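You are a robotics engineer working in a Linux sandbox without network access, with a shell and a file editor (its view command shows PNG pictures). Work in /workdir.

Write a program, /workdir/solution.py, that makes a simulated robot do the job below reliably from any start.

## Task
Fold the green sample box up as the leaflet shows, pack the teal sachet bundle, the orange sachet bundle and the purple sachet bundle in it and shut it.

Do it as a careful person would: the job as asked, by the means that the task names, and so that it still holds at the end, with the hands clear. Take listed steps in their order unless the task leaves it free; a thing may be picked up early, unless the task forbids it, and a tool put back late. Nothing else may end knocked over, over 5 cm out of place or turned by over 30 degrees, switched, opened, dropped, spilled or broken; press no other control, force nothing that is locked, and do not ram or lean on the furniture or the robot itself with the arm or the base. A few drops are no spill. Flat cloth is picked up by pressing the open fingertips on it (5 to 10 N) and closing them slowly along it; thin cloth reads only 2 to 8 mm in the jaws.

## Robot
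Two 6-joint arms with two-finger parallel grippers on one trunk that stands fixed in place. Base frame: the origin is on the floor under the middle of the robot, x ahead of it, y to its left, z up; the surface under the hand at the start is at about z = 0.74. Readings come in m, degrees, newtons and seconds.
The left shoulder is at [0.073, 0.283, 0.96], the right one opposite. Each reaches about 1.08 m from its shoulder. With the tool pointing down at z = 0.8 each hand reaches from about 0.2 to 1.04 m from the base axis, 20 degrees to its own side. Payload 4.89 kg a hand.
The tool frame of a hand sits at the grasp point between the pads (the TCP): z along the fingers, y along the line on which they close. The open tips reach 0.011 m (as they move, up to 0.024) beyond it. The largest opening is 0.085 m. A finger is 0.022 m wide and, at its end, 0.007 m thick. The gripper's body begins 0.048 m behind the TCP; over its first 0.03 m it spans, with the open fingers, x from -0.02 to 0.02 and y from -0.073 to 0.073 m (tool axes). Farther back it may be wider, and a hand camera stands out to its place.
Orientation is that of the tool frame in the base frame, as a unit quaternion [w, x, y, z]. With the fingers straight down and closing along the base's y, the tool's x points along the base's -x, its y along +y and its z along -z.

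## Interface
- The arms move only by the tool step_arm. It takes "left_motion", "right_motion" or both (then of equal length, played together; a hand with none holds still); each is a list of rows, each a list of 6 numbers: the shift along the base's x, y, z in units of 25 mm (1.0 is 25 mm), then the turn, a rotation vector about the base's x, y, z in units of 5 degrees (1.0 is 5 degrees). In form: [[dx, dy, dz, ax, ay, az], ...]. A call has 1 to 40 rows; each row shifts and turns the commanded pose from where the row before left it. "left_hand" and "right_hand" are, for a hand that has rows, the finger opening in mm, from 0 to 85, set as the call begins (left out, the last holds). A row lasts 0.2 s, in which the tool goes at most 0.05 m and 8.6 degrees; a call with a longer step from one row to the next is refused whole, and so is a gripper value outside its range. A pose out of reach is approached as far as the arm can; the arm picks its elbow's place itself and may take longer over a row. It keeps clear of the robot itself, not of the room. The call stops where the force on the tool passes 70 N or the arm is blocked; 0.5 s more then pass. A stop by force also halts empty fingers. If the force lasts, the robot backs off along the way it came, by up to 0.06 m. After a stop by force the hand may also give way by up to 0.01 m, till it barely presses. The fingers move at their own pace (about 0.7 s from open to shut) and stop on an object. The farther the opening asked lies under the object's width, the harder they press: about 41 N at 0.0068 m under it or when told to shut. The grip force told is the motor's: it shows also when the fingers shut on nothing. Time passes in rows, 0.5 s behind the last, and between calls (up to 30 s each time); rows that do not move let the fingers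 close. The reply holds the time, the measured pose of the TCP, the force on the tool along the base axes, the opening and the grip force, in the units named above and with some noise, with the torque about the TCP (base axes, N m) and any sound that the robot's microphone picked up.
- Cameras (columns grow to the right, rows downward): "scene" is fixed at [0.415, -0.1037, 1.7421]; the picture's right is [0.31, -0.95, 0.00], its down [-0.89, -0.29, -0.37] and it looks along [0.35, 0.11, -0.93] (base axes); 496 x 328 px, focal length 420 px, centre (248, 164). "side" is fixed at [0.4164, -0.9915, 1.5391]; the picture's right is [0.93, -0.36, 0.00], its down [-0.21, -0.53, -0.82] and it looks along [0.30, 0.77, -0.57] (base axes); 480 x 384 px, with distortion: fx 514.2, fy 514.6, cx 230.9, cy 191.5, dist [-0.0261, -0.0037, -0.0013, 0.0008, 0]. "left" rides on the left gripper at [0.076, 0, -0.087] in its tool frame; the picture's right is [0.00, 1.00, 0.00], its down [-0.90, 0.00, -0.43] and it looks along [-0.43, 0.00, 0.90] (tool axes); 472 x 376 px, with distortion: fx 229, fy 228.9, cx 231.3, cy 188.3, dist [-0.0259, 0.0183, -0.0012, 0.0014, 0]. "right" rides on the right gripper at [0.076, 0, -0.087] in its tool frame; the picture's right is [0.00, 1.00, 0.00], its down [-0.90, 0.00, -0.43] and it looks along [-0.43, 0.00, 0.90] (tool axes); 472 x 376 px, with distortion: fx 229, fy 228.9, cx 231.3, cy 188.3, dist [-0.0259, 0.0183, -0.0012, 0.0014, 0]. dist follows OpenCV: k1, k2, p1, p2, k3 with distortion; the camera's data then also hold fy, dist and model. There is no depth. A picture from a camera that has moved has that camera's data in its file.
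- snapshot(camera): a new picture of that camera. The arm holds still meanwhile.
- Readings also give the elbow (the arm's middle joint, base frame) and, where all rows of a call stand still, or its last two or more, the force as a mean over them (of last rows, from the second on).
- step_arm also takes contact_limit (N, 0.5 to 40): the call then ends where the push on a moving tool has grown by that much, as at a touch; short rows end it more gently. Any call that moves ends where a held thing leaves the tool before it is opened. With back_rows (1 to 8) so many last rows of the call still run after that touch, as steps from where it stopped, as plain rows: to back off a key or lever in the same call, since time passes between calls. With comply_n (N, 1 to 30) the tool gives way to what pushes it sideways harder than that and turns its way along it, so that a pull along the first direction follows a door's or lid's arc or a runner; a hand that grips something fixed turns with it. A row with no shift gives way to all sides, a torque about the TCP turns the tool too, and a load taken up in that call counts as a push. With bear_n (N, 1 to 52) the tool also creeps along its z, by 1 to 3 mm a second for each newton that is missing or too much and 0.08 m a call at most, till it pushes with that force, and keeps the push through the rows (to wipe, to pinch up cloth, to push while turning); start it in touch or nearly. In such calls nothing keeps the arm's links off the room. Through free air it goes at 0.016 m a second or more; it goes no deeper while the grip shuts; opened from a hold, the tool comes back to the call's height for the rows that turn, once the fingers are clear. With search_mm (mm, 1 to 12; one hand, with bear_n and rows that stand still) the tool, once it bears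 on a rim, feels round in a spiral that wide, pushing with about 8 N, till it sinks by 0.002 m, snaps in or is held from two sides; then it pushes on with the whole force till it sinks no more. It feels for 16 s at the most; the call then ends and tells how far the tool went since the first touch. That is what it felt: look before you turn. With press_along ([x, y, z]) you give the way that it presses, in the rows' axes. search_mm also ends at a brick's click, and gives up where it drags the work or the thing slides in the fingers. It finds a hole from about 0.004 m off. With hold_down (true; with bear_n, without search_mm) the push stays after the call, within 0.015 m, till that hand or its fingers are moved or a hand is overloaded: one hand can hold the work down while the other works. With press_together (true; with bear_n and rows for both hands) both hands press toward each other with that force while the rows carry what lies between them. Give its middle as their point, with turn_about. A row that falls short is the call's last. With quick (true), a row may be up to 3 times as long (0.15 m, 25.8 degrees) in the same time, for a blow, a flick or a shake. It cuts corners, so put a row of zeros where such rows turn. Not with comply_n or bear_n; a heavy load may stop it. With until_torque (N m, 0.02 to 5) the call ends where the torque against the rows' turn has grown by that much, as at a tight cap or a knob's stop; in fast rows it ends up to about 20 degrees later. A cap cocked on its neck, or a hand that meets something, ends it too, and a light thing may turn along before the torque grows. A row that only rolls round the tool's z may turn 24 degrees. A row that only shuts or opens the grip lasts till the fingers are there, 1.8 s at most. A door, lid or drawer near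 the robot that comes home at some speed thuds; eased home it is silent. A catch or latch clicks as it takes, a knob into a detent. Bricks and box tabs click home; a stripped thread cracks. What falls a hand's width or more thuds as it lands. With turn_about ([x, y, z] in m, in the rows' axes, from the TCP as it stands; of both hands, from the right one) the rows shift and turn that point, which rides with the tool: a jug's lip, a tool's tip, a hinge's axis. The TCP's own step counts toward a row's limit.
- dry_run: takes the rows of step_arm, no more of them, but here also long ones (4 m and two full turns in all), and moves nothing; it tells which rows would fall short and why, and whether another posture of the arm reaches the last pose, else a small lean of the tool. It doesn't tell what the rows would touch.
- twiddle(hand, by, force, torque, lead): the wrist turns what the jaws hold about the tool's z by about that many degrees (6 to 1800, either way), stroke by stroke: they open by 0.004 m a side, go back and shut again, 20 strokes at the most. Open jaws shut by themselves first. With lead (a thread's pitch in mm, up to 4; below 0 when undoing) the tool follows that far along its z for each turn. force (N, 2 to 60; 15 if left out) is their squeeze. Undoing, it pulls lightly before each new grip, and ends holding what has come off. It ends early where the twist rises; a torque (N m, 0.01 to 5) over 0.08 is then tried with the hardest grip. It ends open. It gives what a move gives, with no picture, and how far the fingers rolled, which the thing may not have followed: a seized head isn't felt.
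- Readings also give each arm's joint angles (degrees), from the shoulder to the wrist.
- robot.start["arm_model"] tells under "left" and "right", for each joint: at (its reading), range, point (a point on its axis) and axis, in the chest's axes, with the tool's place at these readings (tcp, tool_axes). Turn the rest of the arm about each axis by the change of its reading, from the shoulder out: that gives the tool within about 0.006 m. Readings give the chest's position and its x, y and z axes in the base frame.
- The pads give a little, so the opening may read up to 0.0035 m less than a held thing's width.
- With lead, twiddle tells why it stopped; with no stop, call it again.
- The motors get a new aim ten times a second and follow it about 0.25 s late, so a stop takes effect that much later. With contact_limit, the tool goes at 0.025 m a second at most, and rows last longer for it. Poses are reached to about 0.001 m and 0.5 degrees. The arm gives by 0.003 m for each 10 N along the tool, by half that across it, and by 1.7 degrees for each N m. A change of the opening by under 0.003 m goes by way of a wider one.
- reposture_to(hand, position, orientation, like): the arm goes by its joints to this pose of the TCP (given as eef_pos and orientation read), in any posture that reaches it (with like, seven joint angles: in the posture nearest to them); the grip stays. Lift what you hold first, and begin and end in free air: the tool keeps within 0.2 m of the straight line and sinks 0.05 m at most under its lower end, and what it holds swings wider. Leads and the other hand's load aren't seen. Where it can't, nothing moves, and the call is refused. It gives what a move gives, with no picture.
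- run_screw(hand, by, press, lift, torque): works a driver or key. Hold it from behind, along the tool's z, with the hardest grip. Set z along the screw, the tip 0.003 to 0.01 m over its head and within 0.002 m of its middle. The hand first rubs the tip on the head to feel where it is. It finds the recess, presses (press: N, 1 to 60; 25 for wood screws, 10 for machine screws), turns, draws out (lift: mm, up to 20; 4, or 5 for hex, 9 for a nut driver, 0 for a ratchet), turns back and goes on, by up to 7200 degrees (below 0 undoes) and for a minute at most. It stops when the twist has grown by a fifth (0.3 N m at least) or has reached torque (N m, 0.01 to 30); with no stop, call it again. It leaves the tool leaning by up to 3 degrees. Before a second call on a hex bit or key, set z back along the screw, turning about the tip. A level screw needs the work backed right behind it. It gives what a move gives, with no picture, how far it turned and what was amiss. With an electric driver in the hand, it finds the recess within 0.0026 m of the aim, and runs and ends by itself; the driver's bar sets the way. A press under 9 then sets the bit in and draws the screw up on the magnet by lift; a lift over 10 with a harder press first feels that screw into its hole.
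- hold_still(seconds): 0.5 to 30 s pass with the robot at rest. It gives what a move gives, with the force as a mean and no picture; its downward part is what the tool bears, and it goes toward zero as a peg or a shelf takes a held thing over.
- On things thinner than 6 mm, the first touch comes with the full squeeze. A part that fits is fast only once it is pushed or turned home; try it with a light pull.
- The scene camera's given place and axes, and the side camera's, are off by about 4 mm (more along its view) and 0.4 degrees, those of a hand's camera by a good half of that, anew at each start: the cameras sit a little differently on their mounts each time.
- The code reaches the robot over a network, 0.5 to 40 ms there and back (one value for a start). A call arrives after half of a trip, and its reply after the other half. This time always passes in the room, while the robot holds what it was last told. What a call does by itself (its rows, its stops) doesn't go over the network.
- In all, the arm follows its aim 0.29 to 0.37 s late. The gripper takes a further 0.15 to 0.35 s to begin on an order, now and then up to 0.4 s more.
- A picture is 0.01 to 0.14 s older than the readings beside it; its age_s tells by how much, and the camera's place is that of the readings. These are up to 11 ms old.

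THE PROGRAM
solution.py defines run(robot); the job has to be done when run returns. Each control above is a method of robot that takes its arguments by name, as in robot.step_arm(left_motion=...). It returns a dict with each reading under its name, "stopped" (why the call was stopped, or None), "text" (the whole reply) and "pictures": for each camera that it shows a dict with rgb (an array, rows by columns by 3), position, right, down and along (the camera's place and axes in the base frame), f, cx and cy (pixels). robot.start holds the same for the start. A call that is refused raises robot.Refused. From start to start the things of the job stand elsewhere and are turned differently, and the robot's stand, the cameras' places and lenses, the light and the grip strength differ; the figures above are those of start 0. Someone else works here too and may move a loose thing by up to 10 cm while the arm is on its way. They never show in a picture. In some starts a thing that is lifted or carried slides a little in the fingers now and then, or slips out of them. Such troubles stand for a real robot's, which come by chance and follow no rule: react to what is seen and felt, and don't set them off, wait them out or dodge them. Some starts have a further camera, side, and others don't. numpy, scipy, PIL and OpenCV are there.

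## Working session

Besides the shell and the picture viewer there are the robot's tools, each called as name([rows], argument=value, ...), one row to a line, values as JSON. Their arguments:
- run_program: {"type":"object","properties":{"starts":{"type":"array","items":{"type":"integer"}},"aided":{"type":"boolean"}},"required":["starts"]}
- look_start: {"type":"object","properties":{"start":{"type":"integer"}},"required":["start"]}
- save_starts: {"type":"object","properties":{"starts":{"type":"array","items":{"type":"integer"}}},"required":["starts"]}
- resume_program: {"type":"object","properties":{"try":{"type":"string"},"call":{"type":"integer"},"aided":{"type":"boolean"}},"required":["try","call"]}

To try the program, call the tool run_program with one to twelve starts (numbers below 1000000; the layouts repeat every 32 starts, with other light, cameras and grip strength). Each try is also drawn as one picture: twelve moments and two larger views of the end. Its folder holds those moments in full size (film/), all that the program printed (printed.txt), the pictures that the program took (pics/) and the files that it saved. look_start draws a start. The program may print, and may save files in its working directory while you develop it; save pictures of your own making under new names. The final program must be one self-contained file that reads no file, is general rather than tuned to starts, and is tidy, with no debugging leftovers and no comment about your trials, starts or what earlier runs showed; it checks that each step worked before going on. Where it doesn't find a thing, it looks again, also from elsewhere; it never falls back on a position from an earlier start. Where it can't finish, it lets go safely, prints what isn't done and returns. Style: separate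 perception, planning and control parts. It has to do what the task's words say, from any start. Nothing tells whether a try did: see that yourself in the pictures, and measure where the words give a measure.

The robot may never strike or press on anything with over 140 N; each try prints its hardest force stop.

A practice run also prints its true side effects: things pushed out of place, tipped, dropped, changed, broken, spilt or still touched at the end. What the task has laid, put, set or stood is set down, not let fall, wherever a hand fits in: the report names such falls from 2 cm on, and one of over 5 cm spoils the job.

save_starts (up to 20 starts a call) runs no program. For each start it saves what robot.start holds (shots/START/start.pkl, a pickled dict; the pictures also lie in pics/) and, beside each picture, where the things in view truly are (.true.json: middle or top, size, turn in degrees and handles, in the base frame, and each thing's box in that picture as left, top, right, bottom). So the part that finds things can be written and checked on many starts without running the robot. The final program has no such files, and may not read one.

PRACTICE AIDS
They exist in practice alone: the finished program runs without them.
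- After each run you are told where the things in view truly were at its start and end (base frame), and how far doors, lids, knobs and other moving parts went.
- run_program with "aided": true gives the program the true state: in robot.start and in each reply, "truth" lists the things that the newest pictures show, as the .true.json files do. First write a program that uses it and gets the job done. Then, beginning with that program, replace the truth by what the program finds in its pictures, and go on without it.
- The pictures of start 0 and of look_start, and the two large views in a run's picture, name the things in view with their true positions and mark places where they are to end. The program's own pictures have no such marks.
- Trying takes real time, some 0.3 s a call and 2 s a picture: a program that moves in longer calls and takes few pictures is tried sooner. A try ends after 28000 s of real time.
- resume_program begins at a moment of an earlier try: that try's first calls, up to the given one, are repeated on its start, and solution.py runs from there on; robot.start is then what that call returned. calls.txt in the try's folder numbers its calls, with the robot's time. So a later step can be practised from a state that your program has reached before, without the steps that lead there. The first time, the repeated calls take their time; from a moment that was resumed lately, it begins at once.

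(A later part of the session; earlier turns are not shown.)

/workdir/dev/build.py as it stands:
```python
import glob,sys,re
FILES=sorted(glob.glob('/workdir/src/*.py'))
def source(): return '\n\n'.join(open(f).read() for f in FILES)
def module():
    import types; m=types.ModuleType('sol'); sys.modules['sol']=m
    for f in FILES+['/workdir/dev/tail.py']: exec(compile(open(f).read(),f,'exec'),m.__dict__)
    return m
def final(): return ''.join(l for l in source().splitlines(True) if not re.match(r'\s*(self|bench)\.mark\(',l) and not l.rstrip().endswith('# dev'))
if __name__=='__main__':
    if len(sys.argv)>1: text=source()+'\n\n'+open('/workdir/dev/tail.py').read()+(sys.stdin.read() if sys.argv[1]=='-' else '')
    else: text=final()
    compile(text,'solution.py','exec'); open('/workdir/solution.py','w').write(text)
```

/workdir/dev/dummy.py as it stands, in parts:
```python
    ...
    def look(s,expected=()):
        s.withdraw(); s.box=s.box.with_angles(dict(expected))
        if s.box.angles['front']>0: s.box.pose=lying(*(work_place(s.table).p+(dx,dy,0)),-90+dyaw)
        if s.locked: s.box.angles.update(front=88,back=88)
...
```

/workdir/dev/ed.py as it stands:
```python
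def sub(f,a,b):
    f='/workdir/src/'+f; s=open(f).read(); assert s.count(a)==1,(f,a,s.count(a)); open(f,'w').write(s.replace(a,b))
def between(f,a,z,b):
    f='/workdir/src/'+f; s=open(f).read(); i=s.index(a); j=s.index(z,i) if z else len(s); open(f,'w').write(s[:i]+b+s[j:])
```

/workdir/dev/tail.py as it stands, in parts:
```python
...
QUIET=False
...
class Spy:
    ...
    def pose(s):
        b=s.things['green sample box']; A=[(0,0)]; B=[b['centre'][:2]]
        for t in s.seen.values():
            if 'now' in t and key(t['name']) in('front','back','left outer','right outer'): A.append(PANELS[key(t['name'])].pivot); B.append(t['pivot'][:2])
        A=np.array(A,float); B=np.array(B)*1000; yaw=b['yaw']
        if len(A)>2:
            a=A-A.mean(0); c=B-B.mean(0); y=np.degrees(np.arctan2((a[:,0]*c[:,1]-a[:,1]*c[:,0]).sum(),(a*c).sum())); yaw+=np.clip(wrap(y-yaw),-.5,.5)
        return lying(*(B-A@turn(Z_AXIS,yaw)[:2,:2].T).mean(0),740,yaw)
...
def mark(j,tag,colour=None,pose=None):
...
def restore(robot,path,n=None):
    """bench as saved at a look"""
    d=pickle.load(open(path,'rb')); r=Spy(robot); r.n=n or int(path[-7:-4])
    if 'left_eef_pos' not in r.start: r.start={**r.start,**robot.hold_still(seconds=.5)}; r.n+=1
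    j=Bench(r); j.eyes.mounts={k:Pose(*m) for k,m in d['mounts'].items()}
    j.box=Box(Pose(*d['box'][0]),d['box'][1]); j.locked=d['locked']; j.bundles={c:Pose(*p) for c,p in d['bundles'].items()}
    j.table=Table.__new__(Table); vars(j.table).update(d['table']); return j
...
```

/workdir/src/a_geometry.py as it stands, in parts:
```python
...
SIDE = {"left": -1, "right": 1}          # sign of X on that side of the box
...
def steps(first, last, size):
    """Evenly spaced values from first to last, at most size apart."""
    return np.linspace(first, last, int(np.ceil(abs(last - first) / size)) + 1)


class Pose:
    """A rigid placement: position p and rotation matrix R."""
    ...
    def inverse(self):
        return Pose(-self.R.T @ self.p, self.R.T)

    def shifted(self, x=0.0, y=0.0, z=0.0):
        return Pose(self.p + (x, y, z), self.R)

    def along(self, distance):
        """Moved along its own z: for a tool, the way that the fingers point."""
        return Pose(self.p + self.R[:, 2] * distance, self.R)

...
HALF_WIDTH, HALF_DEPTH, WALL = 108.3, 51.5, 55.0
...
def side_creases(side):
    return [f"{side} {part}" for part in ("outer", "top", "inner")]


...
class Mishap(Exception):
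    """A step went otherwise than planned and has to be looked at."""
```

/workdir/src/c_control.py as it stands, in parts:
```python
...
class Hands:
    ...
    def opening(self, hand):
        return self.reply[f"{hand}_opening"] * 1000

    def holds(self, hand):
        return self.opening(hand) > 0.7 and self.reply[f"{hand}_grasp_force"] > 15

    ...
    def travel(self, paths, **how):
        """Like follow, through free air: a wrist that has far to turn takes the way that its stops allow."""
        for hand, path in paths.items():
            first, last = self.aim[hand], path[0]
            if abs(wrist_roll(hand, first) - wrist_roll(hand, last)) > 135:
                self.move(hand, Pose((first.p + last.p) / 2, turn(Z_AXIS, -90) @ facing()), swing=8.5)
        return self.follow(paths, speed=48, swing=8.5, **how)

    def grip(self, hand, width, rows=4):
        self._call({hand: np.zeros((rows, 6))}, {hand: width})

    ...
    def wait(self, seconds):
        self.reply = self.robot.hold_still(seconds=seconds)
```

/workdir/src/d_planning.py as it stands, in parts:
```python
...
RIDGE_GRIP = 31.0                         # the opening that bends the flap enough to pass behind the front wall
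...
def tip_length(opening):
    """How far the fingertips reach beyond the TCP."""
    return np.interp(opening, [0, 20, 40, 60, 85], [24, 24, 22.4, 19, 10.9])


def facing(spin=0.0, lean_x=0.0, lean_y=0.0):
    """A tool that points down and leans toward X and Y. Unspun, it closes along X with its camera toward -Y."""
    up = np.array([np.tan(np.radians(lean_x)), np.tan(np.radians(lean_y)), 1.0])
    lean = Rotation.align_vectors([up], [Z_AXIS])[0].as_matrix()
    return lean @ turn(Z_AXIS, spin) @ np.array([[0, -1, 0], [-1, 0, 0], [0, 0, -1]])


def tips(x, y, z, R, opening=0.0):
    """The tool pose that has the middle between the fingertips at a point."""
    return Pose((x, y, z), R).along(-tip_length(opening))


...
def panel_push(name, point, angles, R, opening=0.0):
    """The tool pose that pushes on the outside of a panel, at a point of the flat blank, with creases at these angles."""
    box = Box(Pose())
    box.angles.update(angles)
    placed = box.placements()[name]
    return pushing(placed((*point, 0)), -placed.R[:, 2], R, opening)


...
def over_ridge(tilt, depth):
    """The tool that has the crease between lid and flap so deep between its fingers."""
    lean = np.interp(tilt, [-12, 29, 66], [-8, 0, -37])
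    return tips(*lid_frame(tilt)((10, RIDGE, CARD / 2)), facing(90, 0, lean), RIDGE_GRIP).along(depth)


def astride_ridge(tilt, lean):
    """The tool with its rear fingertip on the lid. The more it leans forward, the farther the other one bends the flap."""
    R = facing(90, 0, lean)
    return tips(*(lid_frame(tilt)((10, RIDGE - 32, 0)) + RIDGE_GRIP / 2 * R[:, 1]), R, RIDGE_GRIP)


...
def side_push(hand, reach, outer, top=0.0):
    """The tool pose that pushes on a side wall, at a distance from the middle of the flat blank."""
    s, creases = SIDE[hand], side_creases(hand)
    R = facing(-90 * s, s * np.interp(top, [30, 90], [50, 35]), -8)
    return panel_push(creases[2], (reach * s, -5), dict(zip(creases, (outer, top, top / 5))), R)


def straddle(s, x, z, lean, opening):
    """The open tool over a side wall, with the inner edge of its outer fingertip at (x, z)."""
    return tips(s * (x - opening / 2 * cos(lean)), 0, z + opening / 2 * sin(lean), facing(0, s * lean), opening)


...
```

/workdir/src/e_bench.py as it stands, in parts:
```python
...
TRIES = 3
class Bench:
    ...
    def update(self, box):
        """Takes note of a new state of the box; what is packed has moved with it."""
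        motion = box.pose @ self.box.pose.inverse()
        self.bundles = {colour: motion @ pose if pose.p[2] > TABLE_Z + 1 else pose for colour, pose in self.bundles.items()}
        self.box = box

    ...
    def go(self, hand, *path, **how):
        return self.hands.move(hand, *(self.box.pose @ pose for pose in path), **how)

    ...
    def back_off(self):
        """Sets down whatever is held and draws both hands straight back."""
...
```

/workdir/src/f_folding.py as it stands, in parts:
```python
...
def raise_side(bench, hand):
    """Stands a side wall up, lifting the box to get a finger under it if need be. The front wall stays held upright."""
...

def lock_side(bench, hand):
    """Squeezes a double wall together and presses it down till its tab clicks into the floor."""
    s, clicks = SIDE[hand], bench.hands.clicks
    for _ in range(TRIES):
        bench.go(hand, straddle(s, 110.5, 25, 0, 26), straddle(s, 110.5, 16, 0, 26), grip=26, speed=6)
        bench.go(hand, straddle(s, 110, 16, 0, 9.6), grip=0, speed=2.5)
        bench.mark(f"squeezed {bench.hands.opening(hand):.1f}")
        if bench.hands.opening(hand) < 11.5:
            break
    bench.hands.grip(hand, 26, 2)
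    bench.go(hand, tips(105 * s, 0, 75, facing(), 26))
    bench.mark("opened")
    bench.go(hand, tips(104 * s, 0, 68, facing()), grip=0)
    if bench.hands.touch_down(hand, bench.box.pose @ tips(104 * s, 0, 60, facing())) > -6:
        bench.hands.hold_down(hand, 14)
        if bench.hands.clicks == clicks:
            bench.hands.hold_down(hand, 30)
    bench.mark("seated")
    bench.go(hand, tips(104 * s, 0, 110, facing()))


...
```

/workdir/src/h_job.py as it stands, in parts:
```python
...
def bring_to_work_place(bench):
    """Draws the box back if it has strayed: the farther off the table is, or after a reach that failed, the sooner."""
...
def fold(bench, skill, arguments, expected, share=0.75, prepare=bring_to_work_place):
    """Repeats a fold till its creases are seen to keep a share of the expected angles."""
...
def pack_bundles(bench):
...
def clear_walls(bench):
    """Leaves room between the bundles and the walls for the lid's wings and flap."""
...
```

resume_program(try="053_start12", call=235, aided=true)

```text
start 12: the program ran to its end; ended at 559 s after 8 calls; force stops 0; side effects: sample front is still touched; sample left side is still touched; sample left inner is still touched; picture: runs/056_start12/film.png
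truly, at the start (base frame, m): green sample box middle [0.866, -0.057, 0.741], turned 98.0 degrees; teal sachet bundle middle [0.739, 0.205, 0.751], turned 176.0 degrees; green sample box inside top [0.862, -0.058, 0.743], turned 98.0 degrees; orange sachet bundle middle [1.051, 0.052, 0.751], turned 165.0 degrees; purple sachet bundle middle [0.897, -0.356, 0.751], turned 61.0 degrees; green sample box right lid wing middle [0.694, 0.038, 0.741], turned to 0.0 degrees (shut 90.0, open 0.0); green sample box right inner wall middle [0.84, 0.138, 0.741], turned to -0.0 degrees (shut 90.0, open 0.0); green sample box left lid wing middle [0.725, -0.194, 0.741], turned to 0.0 degrees (shut 90.0, open 0.0); green sample box right back ear middle [0.772, 0.059, 0.741], turned to 0.0 degrees (shut 90.0, open 0.0); green sample box right wall top middle [0.844, 0.108, 0.741], turned to -0.0 degrees (shut 90.0, open 0.0); green sample box left back ear middle [0.805, -0.194, 0.741], turned to 0.0 degrees (shut 90.0, open 0.0); green sample box right outer wall middle [0.848, 0.078, 0.741], turned to -0.0 degrees (shut 90.0, open 0.0); green sample box tuck flap middle [0.637, -0.088, 0.741], turned to -0.0 degrees (shut 90.0, open 0.0); green sample box left inner wall middle [0.892, -0.252, 0.741], turned to 0.0 degrees (shut 90.0, open 0.0); green sample box left wall top middle [0.888, -0.223, 0.741], turned to -0.0 degrees (shut 90.0, open 0.0); green sample box lid middle [0.71, -0.078, 0.741], turned to -0.0 degrees (shut 90.0, open 0.0)
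truly, at the end (base frame, m): green sample box middle [0.751, -0.027, 0.741], turned -92.0 degrees; teal sachet bundle middle [0.74, 0.379, 0.751], turned 175.0 degrees; green sample box inside top [0.755, -0.027, 0.743], turned -92.0 degrees; orange sachet bundle middle [1.021, 0.24, 0.751], turned 166.0 degrees; purple sachet bundle middle [0.897, -0.356, 0.751], turned 61.0 degrees; green sample box left inner wall middle [0.754, 0.074, 0.772], turned to 109.3 degrees (shut 90.0, open 0.0); green sample box left outer wall middle [0.755, 0.081, 0.769], turned to 90.4 degrees (shut 90.0, open 0.0); green sample box left wall top middle [0.755, 0.077, 0.798], turned to 70.7 degrees (shut 90.0, open 0.0); green sample box left back ear middle [0.785, 0.077, 0.769], turned to 89.9 degrees (shut 90.0, open 0.0); green sample box front wall middle [0.7, -0.026, 0.769], turned to 89.6 degrees (shut 90.0, open 0.0); green sample box right front ear middle [0.719, -0.132, 0.768], turned to 89.4 degrees (shut 90.0, open 0.0); green sample box right inner wall middle [0.748, -0.129, 0.77], turned to 87.2 degrees (shut 90.0, open 0.0); green sample box right wall top middle [0.748, -0.133, 0.796], turned to 92.0 degrees (shut 90.0, open 0.0); green sample box right outer wall middle [0.748, -0.136, 0.769], turned to 89.5 degrees (shut 90.0, open 0.0); green sample box left lid wing middle [0.813, 0.088, 0.847], turned to 0.0 degrees (shut 90.0, open 0.0); green sample box right back ear middle [0.779, -0.133, 0.769], turned to 89.4 degrees (shut 90.0, open 0.0)
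truly, parts that move: green sample box right lid wing turns from 90 (shut) to 0 (open) degrees: 0 at the start, 0 to 0 on the way, 0 at the end; green sample box right inner wall turns from 90 (shut) to 0 (open) degrees: -0 at the start, -0 to 87.2 on the way, 87.2 at the end; green sample box left lid wing turns from 90 (shut) to 0 (open) degrees: 0 at the start, 0 to 0 on the way, 0 at the end; green sample box right back ear turns from 90 (shut) to 0 (open) degrees: 0 at the start, 0 to 89.4 on the way, 89.4 at the end; green sample box right wall top turns from 90 (shut) to 0 (open) degrees: -0 at the start, -0 to 92 on the way, 92 at the end; green sample box left back ear turns from 90 (shut) to 0 (open) degrees: 0 at the start, 0 to 90.4 on the way, 89.9 at the end; green sample box right outer wall turns from 90 (shut) to 0 (open) degrees: -0 at the start, -0 to 89.5 on the way, 89.5 at the end; green sample box tuck flap turns from 90 (shut) to 0 (open) degrees: -0 at the start, -0 to -0 on the way, -0 at the end
#240 555s 26 28.3 6.3 18.5 d[-4.1  1.3 -0.5] yaw-1 t0 front=90 lbe=90 lo=90 lt=99 li=58 rfe=89 rbe=89 ro=90 rt=92 ri=87 FL [-9.6  0.8  7.2] FR [ 5.3 -0.6  5.9] sp145
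#241 556s sq 17.9 20.5 19.5 d[-5.1  1.3 -0.5] yaw-1 t0 front=90 lbe=89 lo=90 lt=75 li=95 rfe=89 rbe=89 ro=90 rt=92 ri=87 FL [-5.1  0.5  8.4] FR [ 6.5 -0.5  7.9] sp148
#242 558s hold 9.4 15.4 19.5 d[-4.1  0.3 -0.5] yaw-1 t0 front=90 lbe=90 lo=90 lt=71 li=109 rfe=89 rbe=89 ro=90 rt=92 ri=87 FL [-11.6   0.1   6.7] FR [ 6.8 -0.7  7.4] sp999
#243 559s hold 9.4 16.2 19.5 d[-4.1  0.3 -0.5] yaw-1 t0 front=90 lbe=90 lo=90 lt=71 li=109 rfe=89 rbe=89 ro=90 rt=92 ri=87 FL [-12.   -0.2   6.2] FR [ 7.7 -1.2  7.4] sp999
```

```bash
cd /workdir; (echo "ZZ=16;ROLL=0"; cat /tmp/exp.py) | python3 dev/build.py -
```

```text
(no output)
```

resume_program(try="053_start12", call=235, aided=true)

```text
start 12: the program ran to its end; ended at 564 s after 11 calls; force stops 0; side effects: sample front is still touched; sample left side is still touched; sample left inner is still touched; picture: runs/057_start12/film.png
truly, at the start (base frame, m): green sample box middle [0.866, -0.057, 0.741], turned 98.0 degrees; teal sachet bundle middle [0.739, 0.205, 0.751], turned 176.0 degrees; green sample box inside top [0.862, -0.058, 0.743], turned 98.0 degrees; orange sachet bundle middle [1.051, 0.052, 0.751], turned 165.0 degrees; purple sachet bundle middle [0.897, -0.356, 0.751], turned 61.0 degrees; green sample box right lid wing middle [0.694, 0.038, 0.741], turned to 0.0 degrees (shut 90.0, open 0.0); green sample box right inner wall middle [0.84, 0.138, 0.741], turned to -0.0 degrees (shut 90.0, open 0.0); green sample box left lid wing middle [0.725, -0.194, 0.741], turned to 0.0 degrees (shut 90.0, open 0.0); green sample box right back ear middle [0.772, 0.059, 0.741], turned to 0.0 degrees (shut 90.0, open 0.0); green sample box right wall top middle [0.844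, 0.108, 0.741], turned to -0.0 degrees (shut 90.0, open 0.0); green sample box left back ear middle [0.805, -0.194, 0.741], turned to 0.0 degrees (shut 90.0, open 0.0); green sample box right outer wall middle [0.848, 0.078, 0.741], turned to -0.0 degrees (shut 90.0, open 0.0); green sample box tuck flap middle [0.637, -0.088, 0.741], turned to -0.0 degrees (shut 90.0, open 0.0); green sample box left inner wall middle [0.892, -0.252, 0.741], turned to 0.0 degrees (shut 90.0, open 0.0); green sample box left wall top middle [0.888, -0.223, 0.741], turned to -0.0 degrees (shut 90.0, open 0.0); green sample box lid middle [0.71, -0.078, 0.741], turned to -0.0 degrees (shut 90.0, open 0.0)
truly, at the end (base frame, m): green sample box middle [0.752, -0.029, 0.741], turned -92.0 degrees; green sample box inside top [0.756, -0.029, 0.743], turned -92.0 degrees; orange sachet bundle middle [1.021, 0.24, 0.751], turned 166.0 degrees; purple sachet bundle middle [0.897, -0.356, 0.751], turned 61.0 degrees; green sample box left inner wall middle [0.755, 0.073, 0.772], turned to 108.8 degrees (shut 90.0, open 0.0); green sample box left outer wall middle [0.755, 0.079, 0.769], turned to 90.4 degrees (shut 90.0, open 0.0); green sample box left wall top middle [0.755, 0.076, 0.798], turned to 71.4 degrees (shut 90.0, open 0.0); green sample box left back ear middle [0.786, 0.075, 0.769], turned to 89.8 degrees (shut 90.0, open 0.0); green sample box front wall middle [0.7, -0.027, 0.769], turned to 89.7 degrees (shut 90.0, open 0.0); green sample box right front ear middle [0.719, -0.133, 0.768], turned to 89.4 degrees (shut 90.0, open 0.0); green sample box right inner wall middle [0.748, -0.13, 0.77], turned to 87.2 degrees (shut 90.0, open 0.0); green sample box right wall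 top middle [0.748, -0.134, 0.796], turned to 92.0 degrees (shut 90.0, open 0.0); green sample box left lid wing middle [0.813, 0.086, 0.847], turned to 0.0 degrees (shut 90.0, open 0.0); green sample box right outer wall middle [0.748, -0.137, 0.769], turned to 89.5 degrees (shut 90.0, open 0.0); green sample box right back ear middle [0.779, -0.135, 0.769], turned to 89.4 degrees (shut 90.0, open 0.0); green sample box back wall middle [0.805, -0.03, 0.769], turned to 86.2 degrees (shut 90.0, open 0.0)
truly, parts that move: green sample box right lid wing turns from 90 (shut) to 0 (open) degrees: 0 at the start, 0 to 0 on the way, 0 at the end; green sample box right inner wall turns from 90 (shut) to 0 (open) degrees: -0 at the start, -0 to 87.2 on the way, 87.2 at the end; green sample box left lid wing turns from 90 (shut) to 0 (open) degrees: 0 at the start, 0 to 0 on the way, 0 at the end; green sample box right back ear turns from 90 (shut) to 0 (open) degrees: 0 at the start, 0 to 89.4 on the way, 89.4 at the end; green sample box right wall top turns from 90 (shut) to 0 (open) degrees: -0 at the start, -0 to 92 on the way, 92 at the end; green sample box left back ear turns from 90 (shut) to 0 (open) degrees: 0 at the start, 0 to 90.3 on the way, 89.8 at the end; green sample box right outer wall turns from 90 (shut) to 0 (open) degrees: -0 at the start, -0 to 89.5 on the way, 89.5 at the end; green sample box tuck flap turns from 90 (shut) to 0 (open) degrees: -0 at the start, -0 to -0 on the way, -0 at the end
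#240 555s 26 28.4 5.3 19.1 d[-4.1  1.3 -0.5] yaw-1 t0 front=90 lbe=90 lo=90 lt=99 li=52 rfe=89 rbe=89 ro=90 rt=92 ri=87 FL [-7.5 -0.   6.8] FR [ 5.9 -1.7  7.9] sp145
#241 557s sq 20.8 21.3 19.3 d[-5.1  0.3 -0.5] yaw-1 t0 front=90 lbe=89 lo=89 lt=90 li=73 rfe=89 rbe=89 ro=90 rt=92 ri=87 FL [-1.2  1.1  5.5] FR [ 4.7 -0.   7.6] sp147
#242 558s hold 20.8 19.9 19.1 d[-5.1  0.3 -0.5] yaw-1 t0 front=90 lbe=89 lo=89 lt=89 li=74 rfe=89 rbe=89 ro=90 rt=92 ri=87 FL [-1.9  1.   6.3] FR [ 5.1 -0.6  7.2] sp999
#243 559s hold 20.5 19.8 19.3 d[-5.1  0.3 -0.5] yaw-1 t0 front=90 lbe=89 lo=89 lt=88 li=76 rfe=89 rbe=89 ro=90 rt=92 ri=87 FL [-2.3  1.2  6.5] FR [ 4.8 -0.7  7.2] sp999
#244 561s r4 16.8 22.7 19.1 d[-3.1  1.3 -0.5] yaw-1 t0 front=90 lbe=90 lo=90 lt=74 li=95 rfe=89 rbe=89 ro=90 rt=92 ri=87 FL [-15.4  -1.1   7.1] FR [ 9.8 -0.9  6.8] sp152
#245 562s r8 13.3 22.0 19.0 d[-2.1  1.3 -0.5] yaw-1 t0 front=90 lbe=89 lo=90 lt=71 li=104 rfe=89 rbe=89 ro=90 rt=92 ri=87 FL [-14.9  -0.8   6.7] FR [10.8 -1.5  7.7] sp159
#246 564s r0 9.4 21.3 19.7 d[-2.1  1.3 -0.5] yaw-1 t0 front=90 lbe=90 lo=90 lt=71 li=109 rfe=89 rbe=89 ro=90 rt=92 ri=87 FL [-8.4  0.7  8.1] FR [10.5 -1.   7.8] sp150
```

```bash
cd /workdir; for f in runs/053_start*/log.txt runs/047_start*/log.txt; do echo $f; grep -h "squeezed\|click\|seated\|opened" $f | awk '{ if ($0 ~ /click/) printf " CLICK"; else { o=""; for(i=1;i<=NF;i++) if ($i ~ /^[lr][ti]=/) o=o "/" substr($i,4); printf " %s%s", substr($3,1,4), o } } END {print ""}'; done
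```

```text
runs/053_start11/log.txt
 sque/70/110 open/79/100 CLICK seat/91/88 sque/72/108 CLICK open/80/99 seat/94/85
runs/053_start12/log.txt
 sque/70/110 open/79/100 CLICK seat/94/85 sque/93/69 sque/89/75 sque/86/79 open/59/44 seat/54/66 sque/98/62 sque/98/62 sque/98/62 open/61/46 seat/59/61 sque/98/62 sque/98/62 sque/98/62 open/59/44 seat/57/63
runs/053_start13/log.txt
 sque/70/110 open/80/99 CLICK seat/95/85 sque/71/109 open/80/99 CLICK seat/92/87
runs/053_start16/log.txt
 sque/89/75 sque/71/109 open/80/99 CLICK seat/94/85 sque/72/108 open/80/99 CLICK seat/94/85
runs/053_start25/log.txt
 sque/70/110 open/79/100 CLICK seat/92/87 sque/84/82 sque/72/102 sque/72/108 open/79/100 CLICK seat/92/87
runs/053_start4/log.txt
 sque/86/80 sque/70/104 CLICK sque/82/98 open/83/96 seat/95/84 sque/70/110 open/80/100 CLICK seat/93/86
runs/053_start6/log.txt

runs/053_start9/log.txt
 sque/70/111 open/79/100 CLICK seat/95/84 sque/70/110 open/78/101 CLICK seat/91/88
runs/047_start12/log.txt

runs/047_start2/log.txt
 sque/70/110 open/80/99 CLICK seat/81/98 sque/69/111 open/78/101 CLICK seat/82/98
runs/047_start22/log.txt
 sque/71/110 open/79/100 CLICK seat/81/98 sque/87/78 sque/71/109 CLICK open/80/99 seat/81/98
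runs/047_start24/log.txt
 sque/71/109 open/80/99 CLICK seat/83/96 sque/69/111 open/78/101 CLICK seat/81/98
runs/047_start5/log.txt
 sque/71/109 open/80/99 CLICK seat/83/96 sque/70/110 open/78/101 CLICK seat/81/98
runs/047_start7/log.txt
 sque/70/110 open/80/99 CLICK seat/81/98 sque/69/111 open/79/100 CLICK seat/81/98
```

```bash
cd /workdir/dev; python3 - <<'E'
from ed import *
sub('c_control.py','self.reply[f"{hand}_grasp_force"] > 15','self.reply[f"{hand}_grasp_force"] > 6')
between('f_folding.py','def lock_side','    bench.hands.grip(hand, 26, 2)','''def lock_side(bench, hand):
    """Squeezes a double wall together, rocking it so that its tab rides over the floor, and presses it down till that clicks in."""
    s, clicks = SIDE[hand], bench.hands.clicks
    bench.go(hand, straddle(s, 110.5, 25, 0, 26), straddle(s, 110.5, 9, 0, 26), grip=26, speed=6)
    bench.go(hand, straddle(s, 110, 9, 0, 17), grip=0, speed=1.5)
    for _ in range(2 * TRIES):
        width = bench.hands.opening(hand)
        bench.mark(f"squeezed {width:.1f}")
        if width < 11.5:
            break
        bench.go(hand, straddle(s, 110, 9, 5, width - 2), straddle(s, 110, 9, 0, max(width - 8, 9.6)), speed=2.5, swing=2)
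    else:
        raise Mishap("the double wall does not close")
    bench.go(hand, straddle(s, 110, 9, 0, 9.6), speed=2.5)
''')
E
cd ..; python3 dev/build.py - <<'E'
def run(robot):
    j=restore(robot,'/workdir/runs/053_start12/state_221.pkl',235); bench=j; hand='left'; s=-1
    bench.go(hand, straddle(s, 190, 45, 48, 46), grip=46)
    bench.go(hand, straddle(s, 147, 54, 48, 46), straddle(s, 128, 53, 48, 46), straddle(s, 110, 45, 48, 46), speed=7)
    bench.go(hand, *[straddle(s, 110, np.interp(lean, [14, 48], [36, 45]), lean, 46) for lean in steps(48, 14, 4)])
    bench.go(hand, straddle(s, 110, 30, 7, 35), grip=35)
    bench.go(hand, straddle(s, 110.5, 25, 0, 26), straddle(s, 110.5, 16, 0, 26), grip=26, speed=6)
    bench.go(hand, straddle(s, 110, 16, 0, 17), grip=0, speed=1.5); j.hands.wait(3); j.mark('stalled')
    j.back_off(); j.mark('backed')
    for h in('right','left'):
        shut = dict(zip(side_creases(h), (90, 94, 85)))
        if h=='left':
            j.look(shut)
            fold(bench, fold_side, (h,), shut, share=0.8)
        shut.update({f"{h} front ear": 89, f"{h} back ear": 89})
        bench.box.angles.update(shut); bench.locked.update(shut)
    global QUIET; QUIET=True
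    pack_bundles(j); clear_walls(j); j.look()
    for hand in ("left", "right"):
        fold(bench, fold_wing, (hand,), {f"{hand} wing": 85}, share=0.85)
    fold(bench, fold_flap, (), {"flap": 55}, share=0.6)
    bring_to_work_place(j); QUIET=False
    angles=j.box.angles
    first = angles["lid"] + 1.55 * (angles["back"] - 90)
    stop = panel_push("front", (10, -HALF_DEPTH - 38), angles, facing(0, 0, -62), 85)
    j.hands.travel({"left": [bench.box.pose @ stop.shifted(y=-45, z=70)]}, grips={"left": 85})
    j.hands.travel({"right": [bench.box.pose @ over_ridge(first,-55)]}, grips={"right": RIDGE_GRIP})
    bench.go("left", stop.shifted(y=-20), stop, speed=12); j.mark('stop')
    path=[over_ridge(first,-20),over_ridge(12,-10),over_ridge(18,-6),over_ridge(23,-2),over_ridge(29,2)]
    for k,p in enumerate(path): bench.go('right',p,speed=6); j.mark(f'tip{k}')
    a,b=path[-1],astride_ridge(34,-5)
    for t in(.25,.5,.75,1): bench.go('right',Pose(a.p+t*(b.p-a.p),b.R),speed=6); j.mark(f'push{t}')
    for t in(38,42): bench.go('right',astride_ridge(t,29-t),speed=6); j.mark(f't{t}')
E
```

```text
(no output)
```

resume_program(try="053_start12", call=235, aided=true)

```text
start 12: the program crashed; ended at 805 s after 138 calls; force stops 0; side effects: none; picture: runs/058_start12/film.png
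truly, at the start (base frame, m): green sample box middle [0.866, -0.057, 0.741], turned 98.0 degrees; teal sachet bundle middle [0.739, 0.205, 0.751], turned 176.0 degrees; green sample box inside top [0.862, -0.058, 0.743], turned 98.0 degrees; orange sachet bundle middle [1.051, 0.052, 0.751], turned 165.0 degrees; purple sachet bundle middle [0.897, -0.356, 0.751], turned 61.0 degrees; green sample box right lid wing middle [0.694, 0.038, 0.741], turned to 0.0 degrees (shut 90.0, open 0.0); green sample box right inner wall middle [0.84, 0.138, 0.741], turned to -0.0 degrees (shut 90.0, open 0.0); green sample box left lid wing middle [0.725, -0.194, 0.741], turned to 0.0 degrees (shut 90.0, open 0.0); green sample box right back ear middle [0.772, 0.059, 0.741], turned to 0.0 degrees (shut 90.0, open 0.0); green sample box right wall top middle [0.844, 0.108, 0.741], turned to -0.0 degrees (shut 90.0, open 0.0); green sample box left back ear middle [0.805, -0.194, 0.741], turned to 0.0 degrees (shut 90.0, open 0.0); green sample box right outer wall middle [0.848, 0.078, 0.741], turned to -0.0 degrees (shut 90.0, open 0.0); green sample box tuck flap middle [0.637, -0.088, 0.741], turned to -0.0 degrees (shut 90.0, open 0.0); green sample box left inner wall middle [0.892, -0.252, 0.741], turned to 0.0 degrees (shut 90.0, open 0.0); green sample box left wall top middle [0.888, -0.223, 0.741], turned to -0.0 degrees (shut 90.0, open 0.0); green sample box lid middle [0.71, -0.078, 0.741], turned to -0.0 degrees (shut 90.0, open 0.0)
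truly, at the end (base frame, m): green sample box middle [0.742, -0.033, 0.741], turned -90.0 degrees; teal sachet bundle middle [0.74, 0.379, 0.751], turned 175.0 degrees; green sample box inside top [0.746, -0.033, 0.743], turned -90.0 degrees; orange sachet bundle middle [1.021, 0.24, 0.751], turned 166.0 degrees; purple sachet bundle middle [0.897, -0.356, 0.751], turned 61.0 degrees; green sample box tuck flap middle [0.799, -0.032, 0.92], turned to 0.9 degrees (shut 90.0, open 0.0); green sample box right lid wing middle [0.798, -0.149, 0.847], turned to 0.0 degrees (shut 90.0, open 0.0); green sample box left lid wing middle [0.796, 0.084, 0.847], turned to 0.0 degrees (shut 90.0, open 0.0); green sample box left inner wall middle [0.742, 0.084, 0.803], turned to 45.0 degrees (shut 90.0, open 0.0); green sample box right wall top middle [0.743, -0.138, 0.796], turned to 91.9 degrees (shut 90.0, open 0.0); green sample box lid middle [0.797, -0.032, 0.846], turned to 0.5 degrees (shut 90.0, open 0.0); green sample box left wall top middle [0.741, 0.108, 0.788], turned to 55.9 degrees (shut 90.0, open 0.0); green sample box right outer wall middle [0.743, -0.141, 0.769], turned to 89.5 degrees (shut 90.0, open 0.0); green sample box right inner wall middle [0.743, -0.134, 0.77], turned to 87.4 degrees (shut 90.0, open 0.0); green sample box right front ear middle [0.713, -0.138, 0.768], turned to 89.4 degrees (shut 90.0, open 0.0); green sample box left front ear middle [0.712, 0.073, 0.768], turned to 87.7 degrees (shut 90.0, open 0.0)
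truly, parts that move: green sample box right lid wing turns from 90 (shut) to 0 (open) degrees: 0 at the start, 0 to 0 on the way, 0 at the end; green sample box right inner wall turns from 90 (shut) to 0 (open) degrees: -0 at the start, -0 to 87.4 on the way, 87.4 at the end; green sample box left lid wing turns from 90 (shut) to 0 (open) degrees: 0 at the start, 0 to 0 on the way, 0 at the end; green sample box right back ear turns from 90 (shut) to 0 (open) degrees: 0 at the start, 0 to 89.4 on the way, 89.4 at the end; green sample box right wall top turns from 90 (shut) to 0 (open) degrees: -0 at the start, -0 to 92 on the way, 91.9 at the end; green sample box left back ear turns from 90 (shut) to 0 (open) degrees: 0 at the start, 0 to 94 on the way, 86.9 at the end; green sample box right outer wall turns from 90 (shut) to 0 (open) degrees: -0 at the start, -0 to 89.5 on the way, 89.5 at the end; green sample box tuck flap turns from 90 (shut) to 0 (open) degrees: -0 at the start, -0 to 1.1 on the way, 0.9 at the end
#334 733s pinched 2.7 d[-1.8  0.8  0.5] yaw0 t0 front=89 back=87 lfe=88 lbe=87 li=45 FL [0.  0.1 0.1] FR [0.1 0.1 0.1] sp123
#341 739S LOOK [742.1 -35.8] -89.9 err[-1.9 -3.1] -0.1 ov0.93 front=88/89? back=88/87? lfe=85/88 lbe=83/87 lo=51/52? lt=88/56 li=83/45 cpu11
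   !!!! OFF ['left inner', 'left top']
#347 751s pinched 3.0 d[-1.8 -1.1  0.5] yaw-0 t0 front=88 back=87 lfe=88 lt=56 FL [ 0.1 -0.1  0. ] FR [-0.1  0.  -0.1] sp137
#350 757s raised d[-4.8  0.9  0.5] yaw-0 t0 front=89 lfe=89 lbe=89 lo=85 lt=56 li=45 FL [-1.8  0.  -1.3] FR [0.5 0.6 3.3] sp208
#352 765s top bent d[-4.8 -0.1 -0.5] yaw-0 t0 front=89 lfe=88 lbe=94 lo=64 lt=56 li=63 FL [ 0.9 -0.9  8.7] FR [-0.   0.4  1.1] sp238
#356 778s straddle d[-3.8 -0.1  0.5] yaw-0 t0 front=89 lfe=90 lbe=90 lo=90 lt=81 li=35 FL [-2.8 -0.5  3.4] FR [ 3.3 -1.7  1.1] sp176
#359 783s squeezed 37.9 d[-4.8 -0.1  0.5] yaw-0 t0 front=89 lfe=89 lbe=89 lo=89 lt=97 li=59 FL [ 7.  -1.  14.9] FR [-2.6  0.6  2.2] sp153
#360 785s squeezed 48.6 d[-4.8 -0.1  0.5] yaw-0 t0 front=89 lfe=89 lbe=89 lo=88 lt=95 li=51 FL [ 4.  -0.2 14.7] FR [-2.5  1.4  0.1] sp153
#361 787s squeezed 58.1 d[-4.8 -0.1  0.5] yaw-0 t0 front=89 lfe=89 lbe=89 lo=88 lt=94 li=44 FL [2.6 1.  8.9] FR [-2.9  0.2  0.2] sp151
#362 789s squeezed 65.3 d[-4.8 -0.1  0.5] yaw-0 t0 front=89 back=88 lfe=89 lbe=89 lo=89 lt=94 li=43 FL [ 0.9 -0.2  9.3] FR [-3.3  0.   0.5] sp148
#363 791s squeezed 68.0 d[-4.8 -0.1 -0.5] yaw-0 t0 front=89 back=88 lfe=90 lbe=90 lo=90 lt=93 li=43 FL [-0.3 -3.6 10.7] FR [-1.3 -0.1  1. ] sp147
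#364 793s squeezed 69.8 d[-4.8 -0.1 -0.5] yaw-0 t0 front=89 back=88 lfe=90 lbe=90 lo=90 lt=93 li=43 FL [-1.   0.2  9.9] FR [-0.9 -0.8  2.1] sp146
fold_side: the double wall does not close
#373 805S LOOK [745.9 -34.2] -89.7 err[-1.3 -3.3] -0.3 ov0.93 front=88/89? back=89/88? lfe=85/88 lbe=83/87? lo=52/52? lt=91/56 li=84/45 cpu14
   !!!! OFF ['left inner', 'left top']
Traceback (most recent call last):
  File "solution.py", line 1724, in run
    fold(bench, fold_side, (h,), shut, share=0.8)
    ~~~~^^^^^^^^^^^^^^^^^^^^^^^^^^^^^^^^^^^^^^^^^
  File "solution.py", line 1558, in fold
    raise Unfinished(f"these creases do not stay folded: {', '.join(expected)}")
<run_path>.Unfinished: these creases do not stay folded: left outer, left top, left inner
```

```bash
cd /workdir; head -22 runs/058_start12/log.txt | cut -c1-200; cat > /tmp/pre.py <<'E'
def fail(robot):
    j=restore(robot,'/workdir/runs/053_start12/state_221.pkl',235); bench=j; hand='left'; s=-1
    bench.go(hand, straddle(s, 190, 45, 48, 46), grip=46)
    bench.go(hand, straddle(s, 147, 54, 48, 46), straddle(s, 128, 53, 48, 46), straddle(s, 110, 45, 48, 46), speed=7)
    bench.go(hand, *[straddle(s, 110, np.interp(lean, [14, 48], [36, 45]), lean, 46) for lean in steps(48, 14, 4)])
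    bench.go(hand, straddle(s, 110, 30, 7, 35), grip=35)
    bench.go(hand, straddle(s, 110.5, 25, 0, 26), straddle(s, 110.5, 16, 0, 26), grip=26, speed=6)
    bench.go(hand, straddle(s, 110, 16, 0, 17), grip=0, speed=1.5); j.hands.wait(3); j.mark('stalled')
    j.back_off(); j.look(dict(zip(side_creases(hand), (90, 94, 85)))); return j
E
(cat /tmp/pre.py; cat <<'E'
def run(robot):
    j=fail(robot); bench=j; hand='left'; s=-1; j.shoot=('s','q'); j.cams=('left','scene')
    def m(t): j.mark(f'{t} {j.hands.opening(hand):.1f} {j.hands.reply["left_grasp_force"]} {(j.box.pose.inverse()@j.hands.pose(hand)).along(tip_length(j.hands.opening(hand))).p}')
    raise_side(j,hand); m('raised')
    R=side_push(hand,178,91).R
    bench.go(hand,  tips(205 * s, -10, 70, R), speed=15)
    bench.go(hand, straddle(s, 190, 45, 48, 46), grip=46); m('a')
    bench.go(hand, straddle(s, 147, 54, 48, 46), straddle(s, 128, 53, 48, 46), straddle(s, 110, 45, 48, 46), speed=7); m('s b')
    bench.go(hand, *[straddle(s, 110, np.interp(lean, [14, 48], [36, 45]), lean, 46) for lean in steps(48, 14, 4)]); m('s c')
    bench.go(hand, straddle(s, 110, 30, 7, 35), grip=35); m('s 35')
    bench.go(hand, straddle(s, 110.5, 25, 0, 26), grip=26, speed=6); m('s 26a')
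    bench.go(hand, straddle(s, 110.5, 17, 0, 26), speed=6); m('s 26b')
    bench.go(hand, straddle(s, 110.5, 9, 0, 26), speed=6); m('s 26c')
    bench.go(hand, straddle(s, 110, 9, 0, 17), grip=0, speed=1.5); m('s sq')
E
) | python3 dev/build.py -
```

```text
#242 560s stalled d[-3.1  1.3 -0.5] yaw-1 t0 front=90 lbe=90 lo=90 lt=84 li=80 rfe=89 rbe=89 ro=90 rt=92 ri=87 FL [-7.   1.3  3.8] FR [ 7.8 -0.8  7.5] sp145
#248 570s backed d[-10.9 -12.8  37.5] yaw0 t20 front=90 back=86 lbe=87 lo=57 lt=58 li=46 rfe=89 rt=92 FL [-0.   0.1  0.3] FR [-0.6  0.4 -0.4] sp138
#252 573S LOOK [742.3 -34.7] -94.3 err[-1.5 -2.4] 0.1 ov0.93 front=90/90? back=87/86? lfe=87/88 lbe=83/87 lo=51/51 lt=91/55 li=84/45 cpu3
   !!!! OFF ['left inner', 'left top']
#256 581s pinched 2.7 d[-0.9  2.6  0.5] yaw-1 t0 front=90 back=86 lfe=88 lbe=87 li=45 FL [ 0.1 -0.1  0. ] FR [-0.2 -0.   0. ] sp139
#263 587S LOOK [744.1 -35.2] -90.4 err[-1.4 -3.6] 0.4 ov0.93 front=90/90? back=87/86? lfe=86/88 lbe=84/86? lo=50/51? lt=89/55 li=84/45 cpu5
   !!!! OFF ['left inner', 'left top']
#269 600s pinched 2.8 d[-1.2 -1.1  0.5] yaw0 t0 front=90 back=86 lfe=88 lt=55 FL [-0.1  0.  -0.1] FR [0.2 0.2 0.3] sp140
#272 606s raised d[-3.3  0.9  0.5] yaw0 t0 front=89 lfe=89 lbe=89 lo=85 lt=55 li=45 FL [-0.9 -0.7 -0.2] FR [-0.   0.1  8.1] sp206
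#274 614s top bent d[-3.3  0.9 -0.5] yaw0 t0 front=89 lfe=88 lbe=91 lo=65 lt=59 li=58 FL [ 0.4 -0.2  7.5] FR [0.7 0.3 7.1] sp235
#278 628s straddle d[-3.3  0.9 -0.5] yaw0 t0 front=89 lfe=89 lbe=89 lo=88 lt=80 li=35 FL [-1.  -0.1  4. ] FR [ 0.9 -1.1  8.1] sp174
#281 633s squeezed 41.5 d[-4.3  0.9 -0.5] yaw0 t0 front=89 lfe=89 lbe=89 lo=89 lt=96 li=56 FL [ 9.2 -1.4 14.4] FR [-3.5  0.8  6. ] sp150
#282 635s squeezed 53.6 d[-4.3  0.9 -0.5] yaw0 t0 front=89 lfe=89 lbe=89 lo=88 lt=95 li=48 FL [ 1.2 -1.6  9.3] FR [-2.3  0.7  6.5] sp150
#283 637s squeezed 60.2 d[-4.3  0.9 -0.5] yaw0 t0 front=89 back=87 lfe=90 lbe=90 lo=90 lt=93 li=45 FL [-0.9  0.5  7.7] FR [-2.7  0.8  7.2] sp147
#284 639s squeezed 66.5 d[-4.3  0.9 -0.5] yaw0 t0 front=89 back=87 lfe=90 lbe=90 lo=90 lt=92 li=45 FL [-1.9 -0.9  8.1] FR [-2.9  0.9  6. ] sp146
#285 641s squeezed 70.2 d[-4.3  0.9 -0.5] yaw0 t0 front=89 back=87 lfe=90 lbe=90 lo=90 lt=92 li=45 FL [-2.1 -1.3  7.1] FR [-2.6  0.6  6.6] sp144
#286 642s squeezed 71.3 d[-4.3  0.9 -0.5] yaw0 t0 front=89 back=87 lfe=90 lbe=90 lo=90 lt=93 li=45 FL [-3.3  2.1  8. ] FR [-1.3  0.3  6.8] sp144
fold_side: the double wall does not close
#295 654S LOOK [749.8 -45.7] -89.9 err[-1.3 -2.8] -0.1 ov0.93 front=89/89? back=88/87? lfe=86/88 lbe=84/87? lo=52/52? lt=92/56 li=84/45 cpu7
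   !!!! OFF ['left inner', 'left top']
#301 668s pinched 2.9 d[-1.7  0.2  0.5] yaw-0 t0 front=89 back=87 lfe=88 lt=56 FL [-0.1  0.1 -0.1] FR [-0.1  0.   0.1] sp136
#304 674s raised d[ 0.3  1.2 -0.5] yaw-0 t0 front=89 lfe=88 lbe=88 lo=79 lt=56 li=45 FL [-1.   0.3 -0.2] FR [-0.8 -0.5  4.6] sp206
```

resume_program(try="053_start12", call=235, aided=true)

```text
start 12: the program ran to its end; ended at 615 s after 49 calls; force stops 0; side effects: sample front is still touched; sample left side is still touched; sample left inner is still touched; picture: runs/059_start12/film.png
truly, at the start (base frame, m): green sample box middle [0.866, -0.057, 0.741], turned 98.0 degrees; teal sachet bundle middle [0.739, 0.205, 0.751], turned 176.0 degrees; green sample box inside top [0.862, -0.058, 0.743], turned 98.0 degrees; orange sachet bundle middle [1.051, 0.052, 0.751], turned 165.0 degrees; purple sachet bundle middle [0.897, -0.356, 0.751], turned 61.0 degrees; green sample box right lid wing middle [0.694, 0.038, 0.741], turned to 0.0 degrees (shut 90.0, open 0.0); green sample box right inner wall middle [0.84, 0.138, 0.741], turned to -0.0 degrees (shut 90.0, open 0.0); green sample box left lid wing middle [0.725, -0.194, 0.741], turned to 0.0 degrees (shut 90.0, open 0.0); green sample box right back ear middle [0.772, 0.059, 0.741], turned to 0.0 degrees (shut 90.0, open 0.0); green sample box right wall top middle [0.844, 0.108, 0.741], turned to -0.0 degrees (shut 90.0, open 0.0); green sample box left back ear middle [0.805, -0.194, 0.741], turned to 0.0 degrees (shut 90.0, open 0.0); green sample box right outer wall middle [0.848, 0.078, 0.741], turned to -0.0 degrees (shut 90.0, open 0.0); green sample box tuck flap middle [0.637, -0.088,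 0.741], turned to -0.0 degrees (shut 90.0, open 0.0); green sample box left inner wall middle [0.892, -0.252, 0.741], turned to 0.0 degrees (shut 90.0, open 0.0); green sample box left wall top middle [0.888, -0.223, 0.741], turned to -0.0 degrees (shut 90.0, open 0.0); green sample box lid middle [0.71, -0.078, 0.741], turned to -0.0 degrees (shut 90.0, open 0.0)
truly, at the end (base frame, m): green sample box middle [0.741, -0.036, 0.741], turned -96.0 degrees; teal sachet bundle middle [0.74, 0.379, 0.751], turned 175.0 degrees; green sample box inside top [0.745, -0.036, 0.743], turned -96.0 degrees; orange sachet bundle middle [1.021, 0.24, 0.751], turned 166.0 degrees; purple sachet bundle middle [0.897, -0.356, 0.751], turned 61.0 degrees; green sample box left outer wall middle [0.752, 0.072, 0.769], turned to 90.7 degrees (shut 90.0, open 0.0); green sample box left inner wall middle [0.751, 0.055, 0.771], turned to 67.7 degrees (shut 90.0, open 0.0); green sample box left wall top middle [0.752, 0.068, 0.796], turned to 91.0 degrees (shut 90.0, open 0.0); green sample box left front ear middle [0.722, 0.069, 0.768], turned to 95.3 degrees (shut 90.0, open 0.0); green sample box left back ear middle [0.783, 0.064, 0.769], turned to 93.9 degrees (shut 90.0, open 0.0); green sample box front wall middle [0.69, -0.031, 0.769], turned to 89.0 degrees (shut 90.0, open 0.0); green sample box right front ear middle [0.701, -0.137, 0.768], turned to 89.4 degrees (shut 90.0, open 0.0); green sample box right inner wall middle [0.731, -0.137, 0.77], turned to 87.3 degrees (shut 90.0, open 0.0); green sample box right wall top middle [0.731, -0.141, 0.796], turned to 91.9 degrees (shut 90.0, open 0.0); green sample box right outer wall middle [0.731, -0.144, 0.769], turned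 to 89.5 degrees (shut 90.0, open 0.0); green sample box left lid wing middle [0.813, 0.074, 0.847], turned to 0.0 degrees (shut 90.0, open 0.0)
truly, parts that move: green sample box right lid wing turns from 90 (shut) to 0 (open) degrees: 0 at the start, 0 to 0 on the way, 0 at the end; green sample box right inner wall turns from 90 (shut) to 0 (open) degrees: -0 at the start, -0 to 87.3 on the way, 87.3 at the end; green sample box left lid wing turns from 90 (shut) to 0 (open) degrees: 0 at the start, 0 to 0 on the way, 0 at the end; green sample box right back ear turns from 90 (shut) to 0 (open) degrees: 0 at the start, 0 to 89.4 on the way, 89.4 at the end; green sample box right wall top turns from 90 (shut) to 0 (open) degrees: -0 at the start, -0 to 92 on the way, 91.9 at the end; green sample box left back ear turns from 90 (shut) to 0 (open) degrees: 0 at the start, 0 to 105 on the way, 93.9 at the end; green sample box right outer wall turns from 90 (shut) to 0 (open) degrees: -0 at the start, -0 to 89.5 on the way, 89.5 at the end; green sample box tuck flap turns from 90 (shut) to 0 (open) degrees: -0 at the start, -0 to 1.1 on the way, 1.1 at the end
#242 560s stalled d[-4.1  1.3 -0.5] yaw-1 t0 front=90 lbe=90 lo=90 lt=89 li=72 rfe=89 rbe=89 ro=90 rt=92 ri=87 FL [-8.1  1.   5.5] FR [ 5.8 -0.6  7. ] sp145
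#252 573S LOOK [741.3 -32.3] -95.0 err[-1.3 -3.5] -0.3 ov0.93 front=89/90? back=88/86? lfe=86/88 lbe=84/87 lo=50/51 lt=95/56 li=85/40 rfe=85/89? rbe=80/89 ro=87/90 rt=96/92 ri=85/87 cpu7
   !!!! OFF ['left inner', 'left top']
#258 590s pinched 2.9 d[-1.2 -0.4  0.5] yaw0 t0 front=89 back=86 lfe=88 lt=56 rfe=89 rbe=89 ro=90 rt=92 ri=87 FL [-0.1 -0.2 -0. ] FR [ 0.  0. -0.] sp138
#261 596s raised d[-1.3  0.6  0.5] yaw0 t0 front=89 lfe=88 lbe=88 lo=80 lt=56 li=40 rfe=89 ro=90 rt=92 ri=87 FL [-0.5  0.6  0.1] FR [-0.7  1.7  3.6] sp206
#261 596s raised 0.0 19.7 [-125.3   -3.2   35.7] d[-1.3  0.6  0.5] yaw0 t0 front=89 lfe=88 lbe=88 lo=80 lt=56 li=40 rfe=89 ro=90 rt=92 ri=87 FL [-0.5  0.6  0.1] FR [-0.7  1.7  3.6] sp999
#263 601s a 45.3 0.1 [-176.4    1.1   63. ] d[-1.3  0.6 -0.5] yaw0 t0 front=89 lfe=88 lbe=87 lo=52 lt=56 li=40 rfe=89 ro=90 rt=92 ri=87 FL [ 0.7 -0.5 -0.6] FR [ 0.1 -0.9  5.7] sp206
#264 605s s b 49.2 1.0 [-96.    0.1  62.6] d[-0.3  0.6 -0.5] yaw0 t0 front=89 lfe=90 lbe=90 lo=90 lt=56 li=40 rbe=89 ro=90 rt=92 ri=87 FL [-4.1  0.2  2.9] FR [ 2.1 -0.3  6.1] sp201
#267 608s s c 50.7 9.8 [-93.9   1.7  47.5] d[ 3.7  1.  -0.5] yaw-1 t0 front=89 lfe=114 lbe=105 lo=91 lt=64 li=44 rbe=89 ro=90 rt=92 ri=87 FL [-16.2   1.3   9.3] FR [13.1 -2.5  5.8] sp165
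#270 610s s 35 50.5 13.5 [-98.7   2.   41.3] d[ 3.7  1.  -0.5] yaw-1 t0 front=89 lfe=108 lbe=102 lo=91 lt=64 li=67 rbe=89 ro=90 rt=92 ri=87 FL [-18.5  -0.6  13.2] FR [12.  -2.2  5.2] sp157
#273 611s s 26a 50.5 11.4 [-103.8    1.9   34.5] d[ 3.7  1.  -0.5] yaw-1 t0 front=89 back=85 lfe=98 lbe=96 lo=91 lt=84 li=67 ro=90 rt=92 ri=87 FL [-19.1   2.6  11.6] FR [12.4 -1.8  5.8] sp147
#276 613s s 26b 60.2 8.3 [-102.     2.    24.2] d[ 3.7  1.  -0.5] yaw-1 t0 front=89 back=85 lfe=97 lbe=95 lo=91 lt=89 li=63 ro=90 rt=92 ri=87 FL [-15.2   4.    5.6] FR [12.9 -1.   6.7] sp147
#279 614s s 26c 64.9 7.0 [-101.5    1.8   17.1] d[ 3.7  1.  -0.5] yaw-1 t0 front=89 back=85 lfe=96 lbe=95 lo=91 lt=90 li=64 ro=90 rt=92 ri=87 FL [-13.2   5.7   3.7] FR [13.6 -1.5  5.6] sp148
#282 615s s sq 61.8 6.6 [-103.4    1.    15.9] d[ 3.8  0.  -0.5] yaw-1 t0 front=89 back=85 lfe=95 lbe=94 lo=91 lt=91 li=68 ro=90 rt=92 ri=87 FL [-9.4  2.6  2.5] FR [12.8 -3.   6.7] sp149
```

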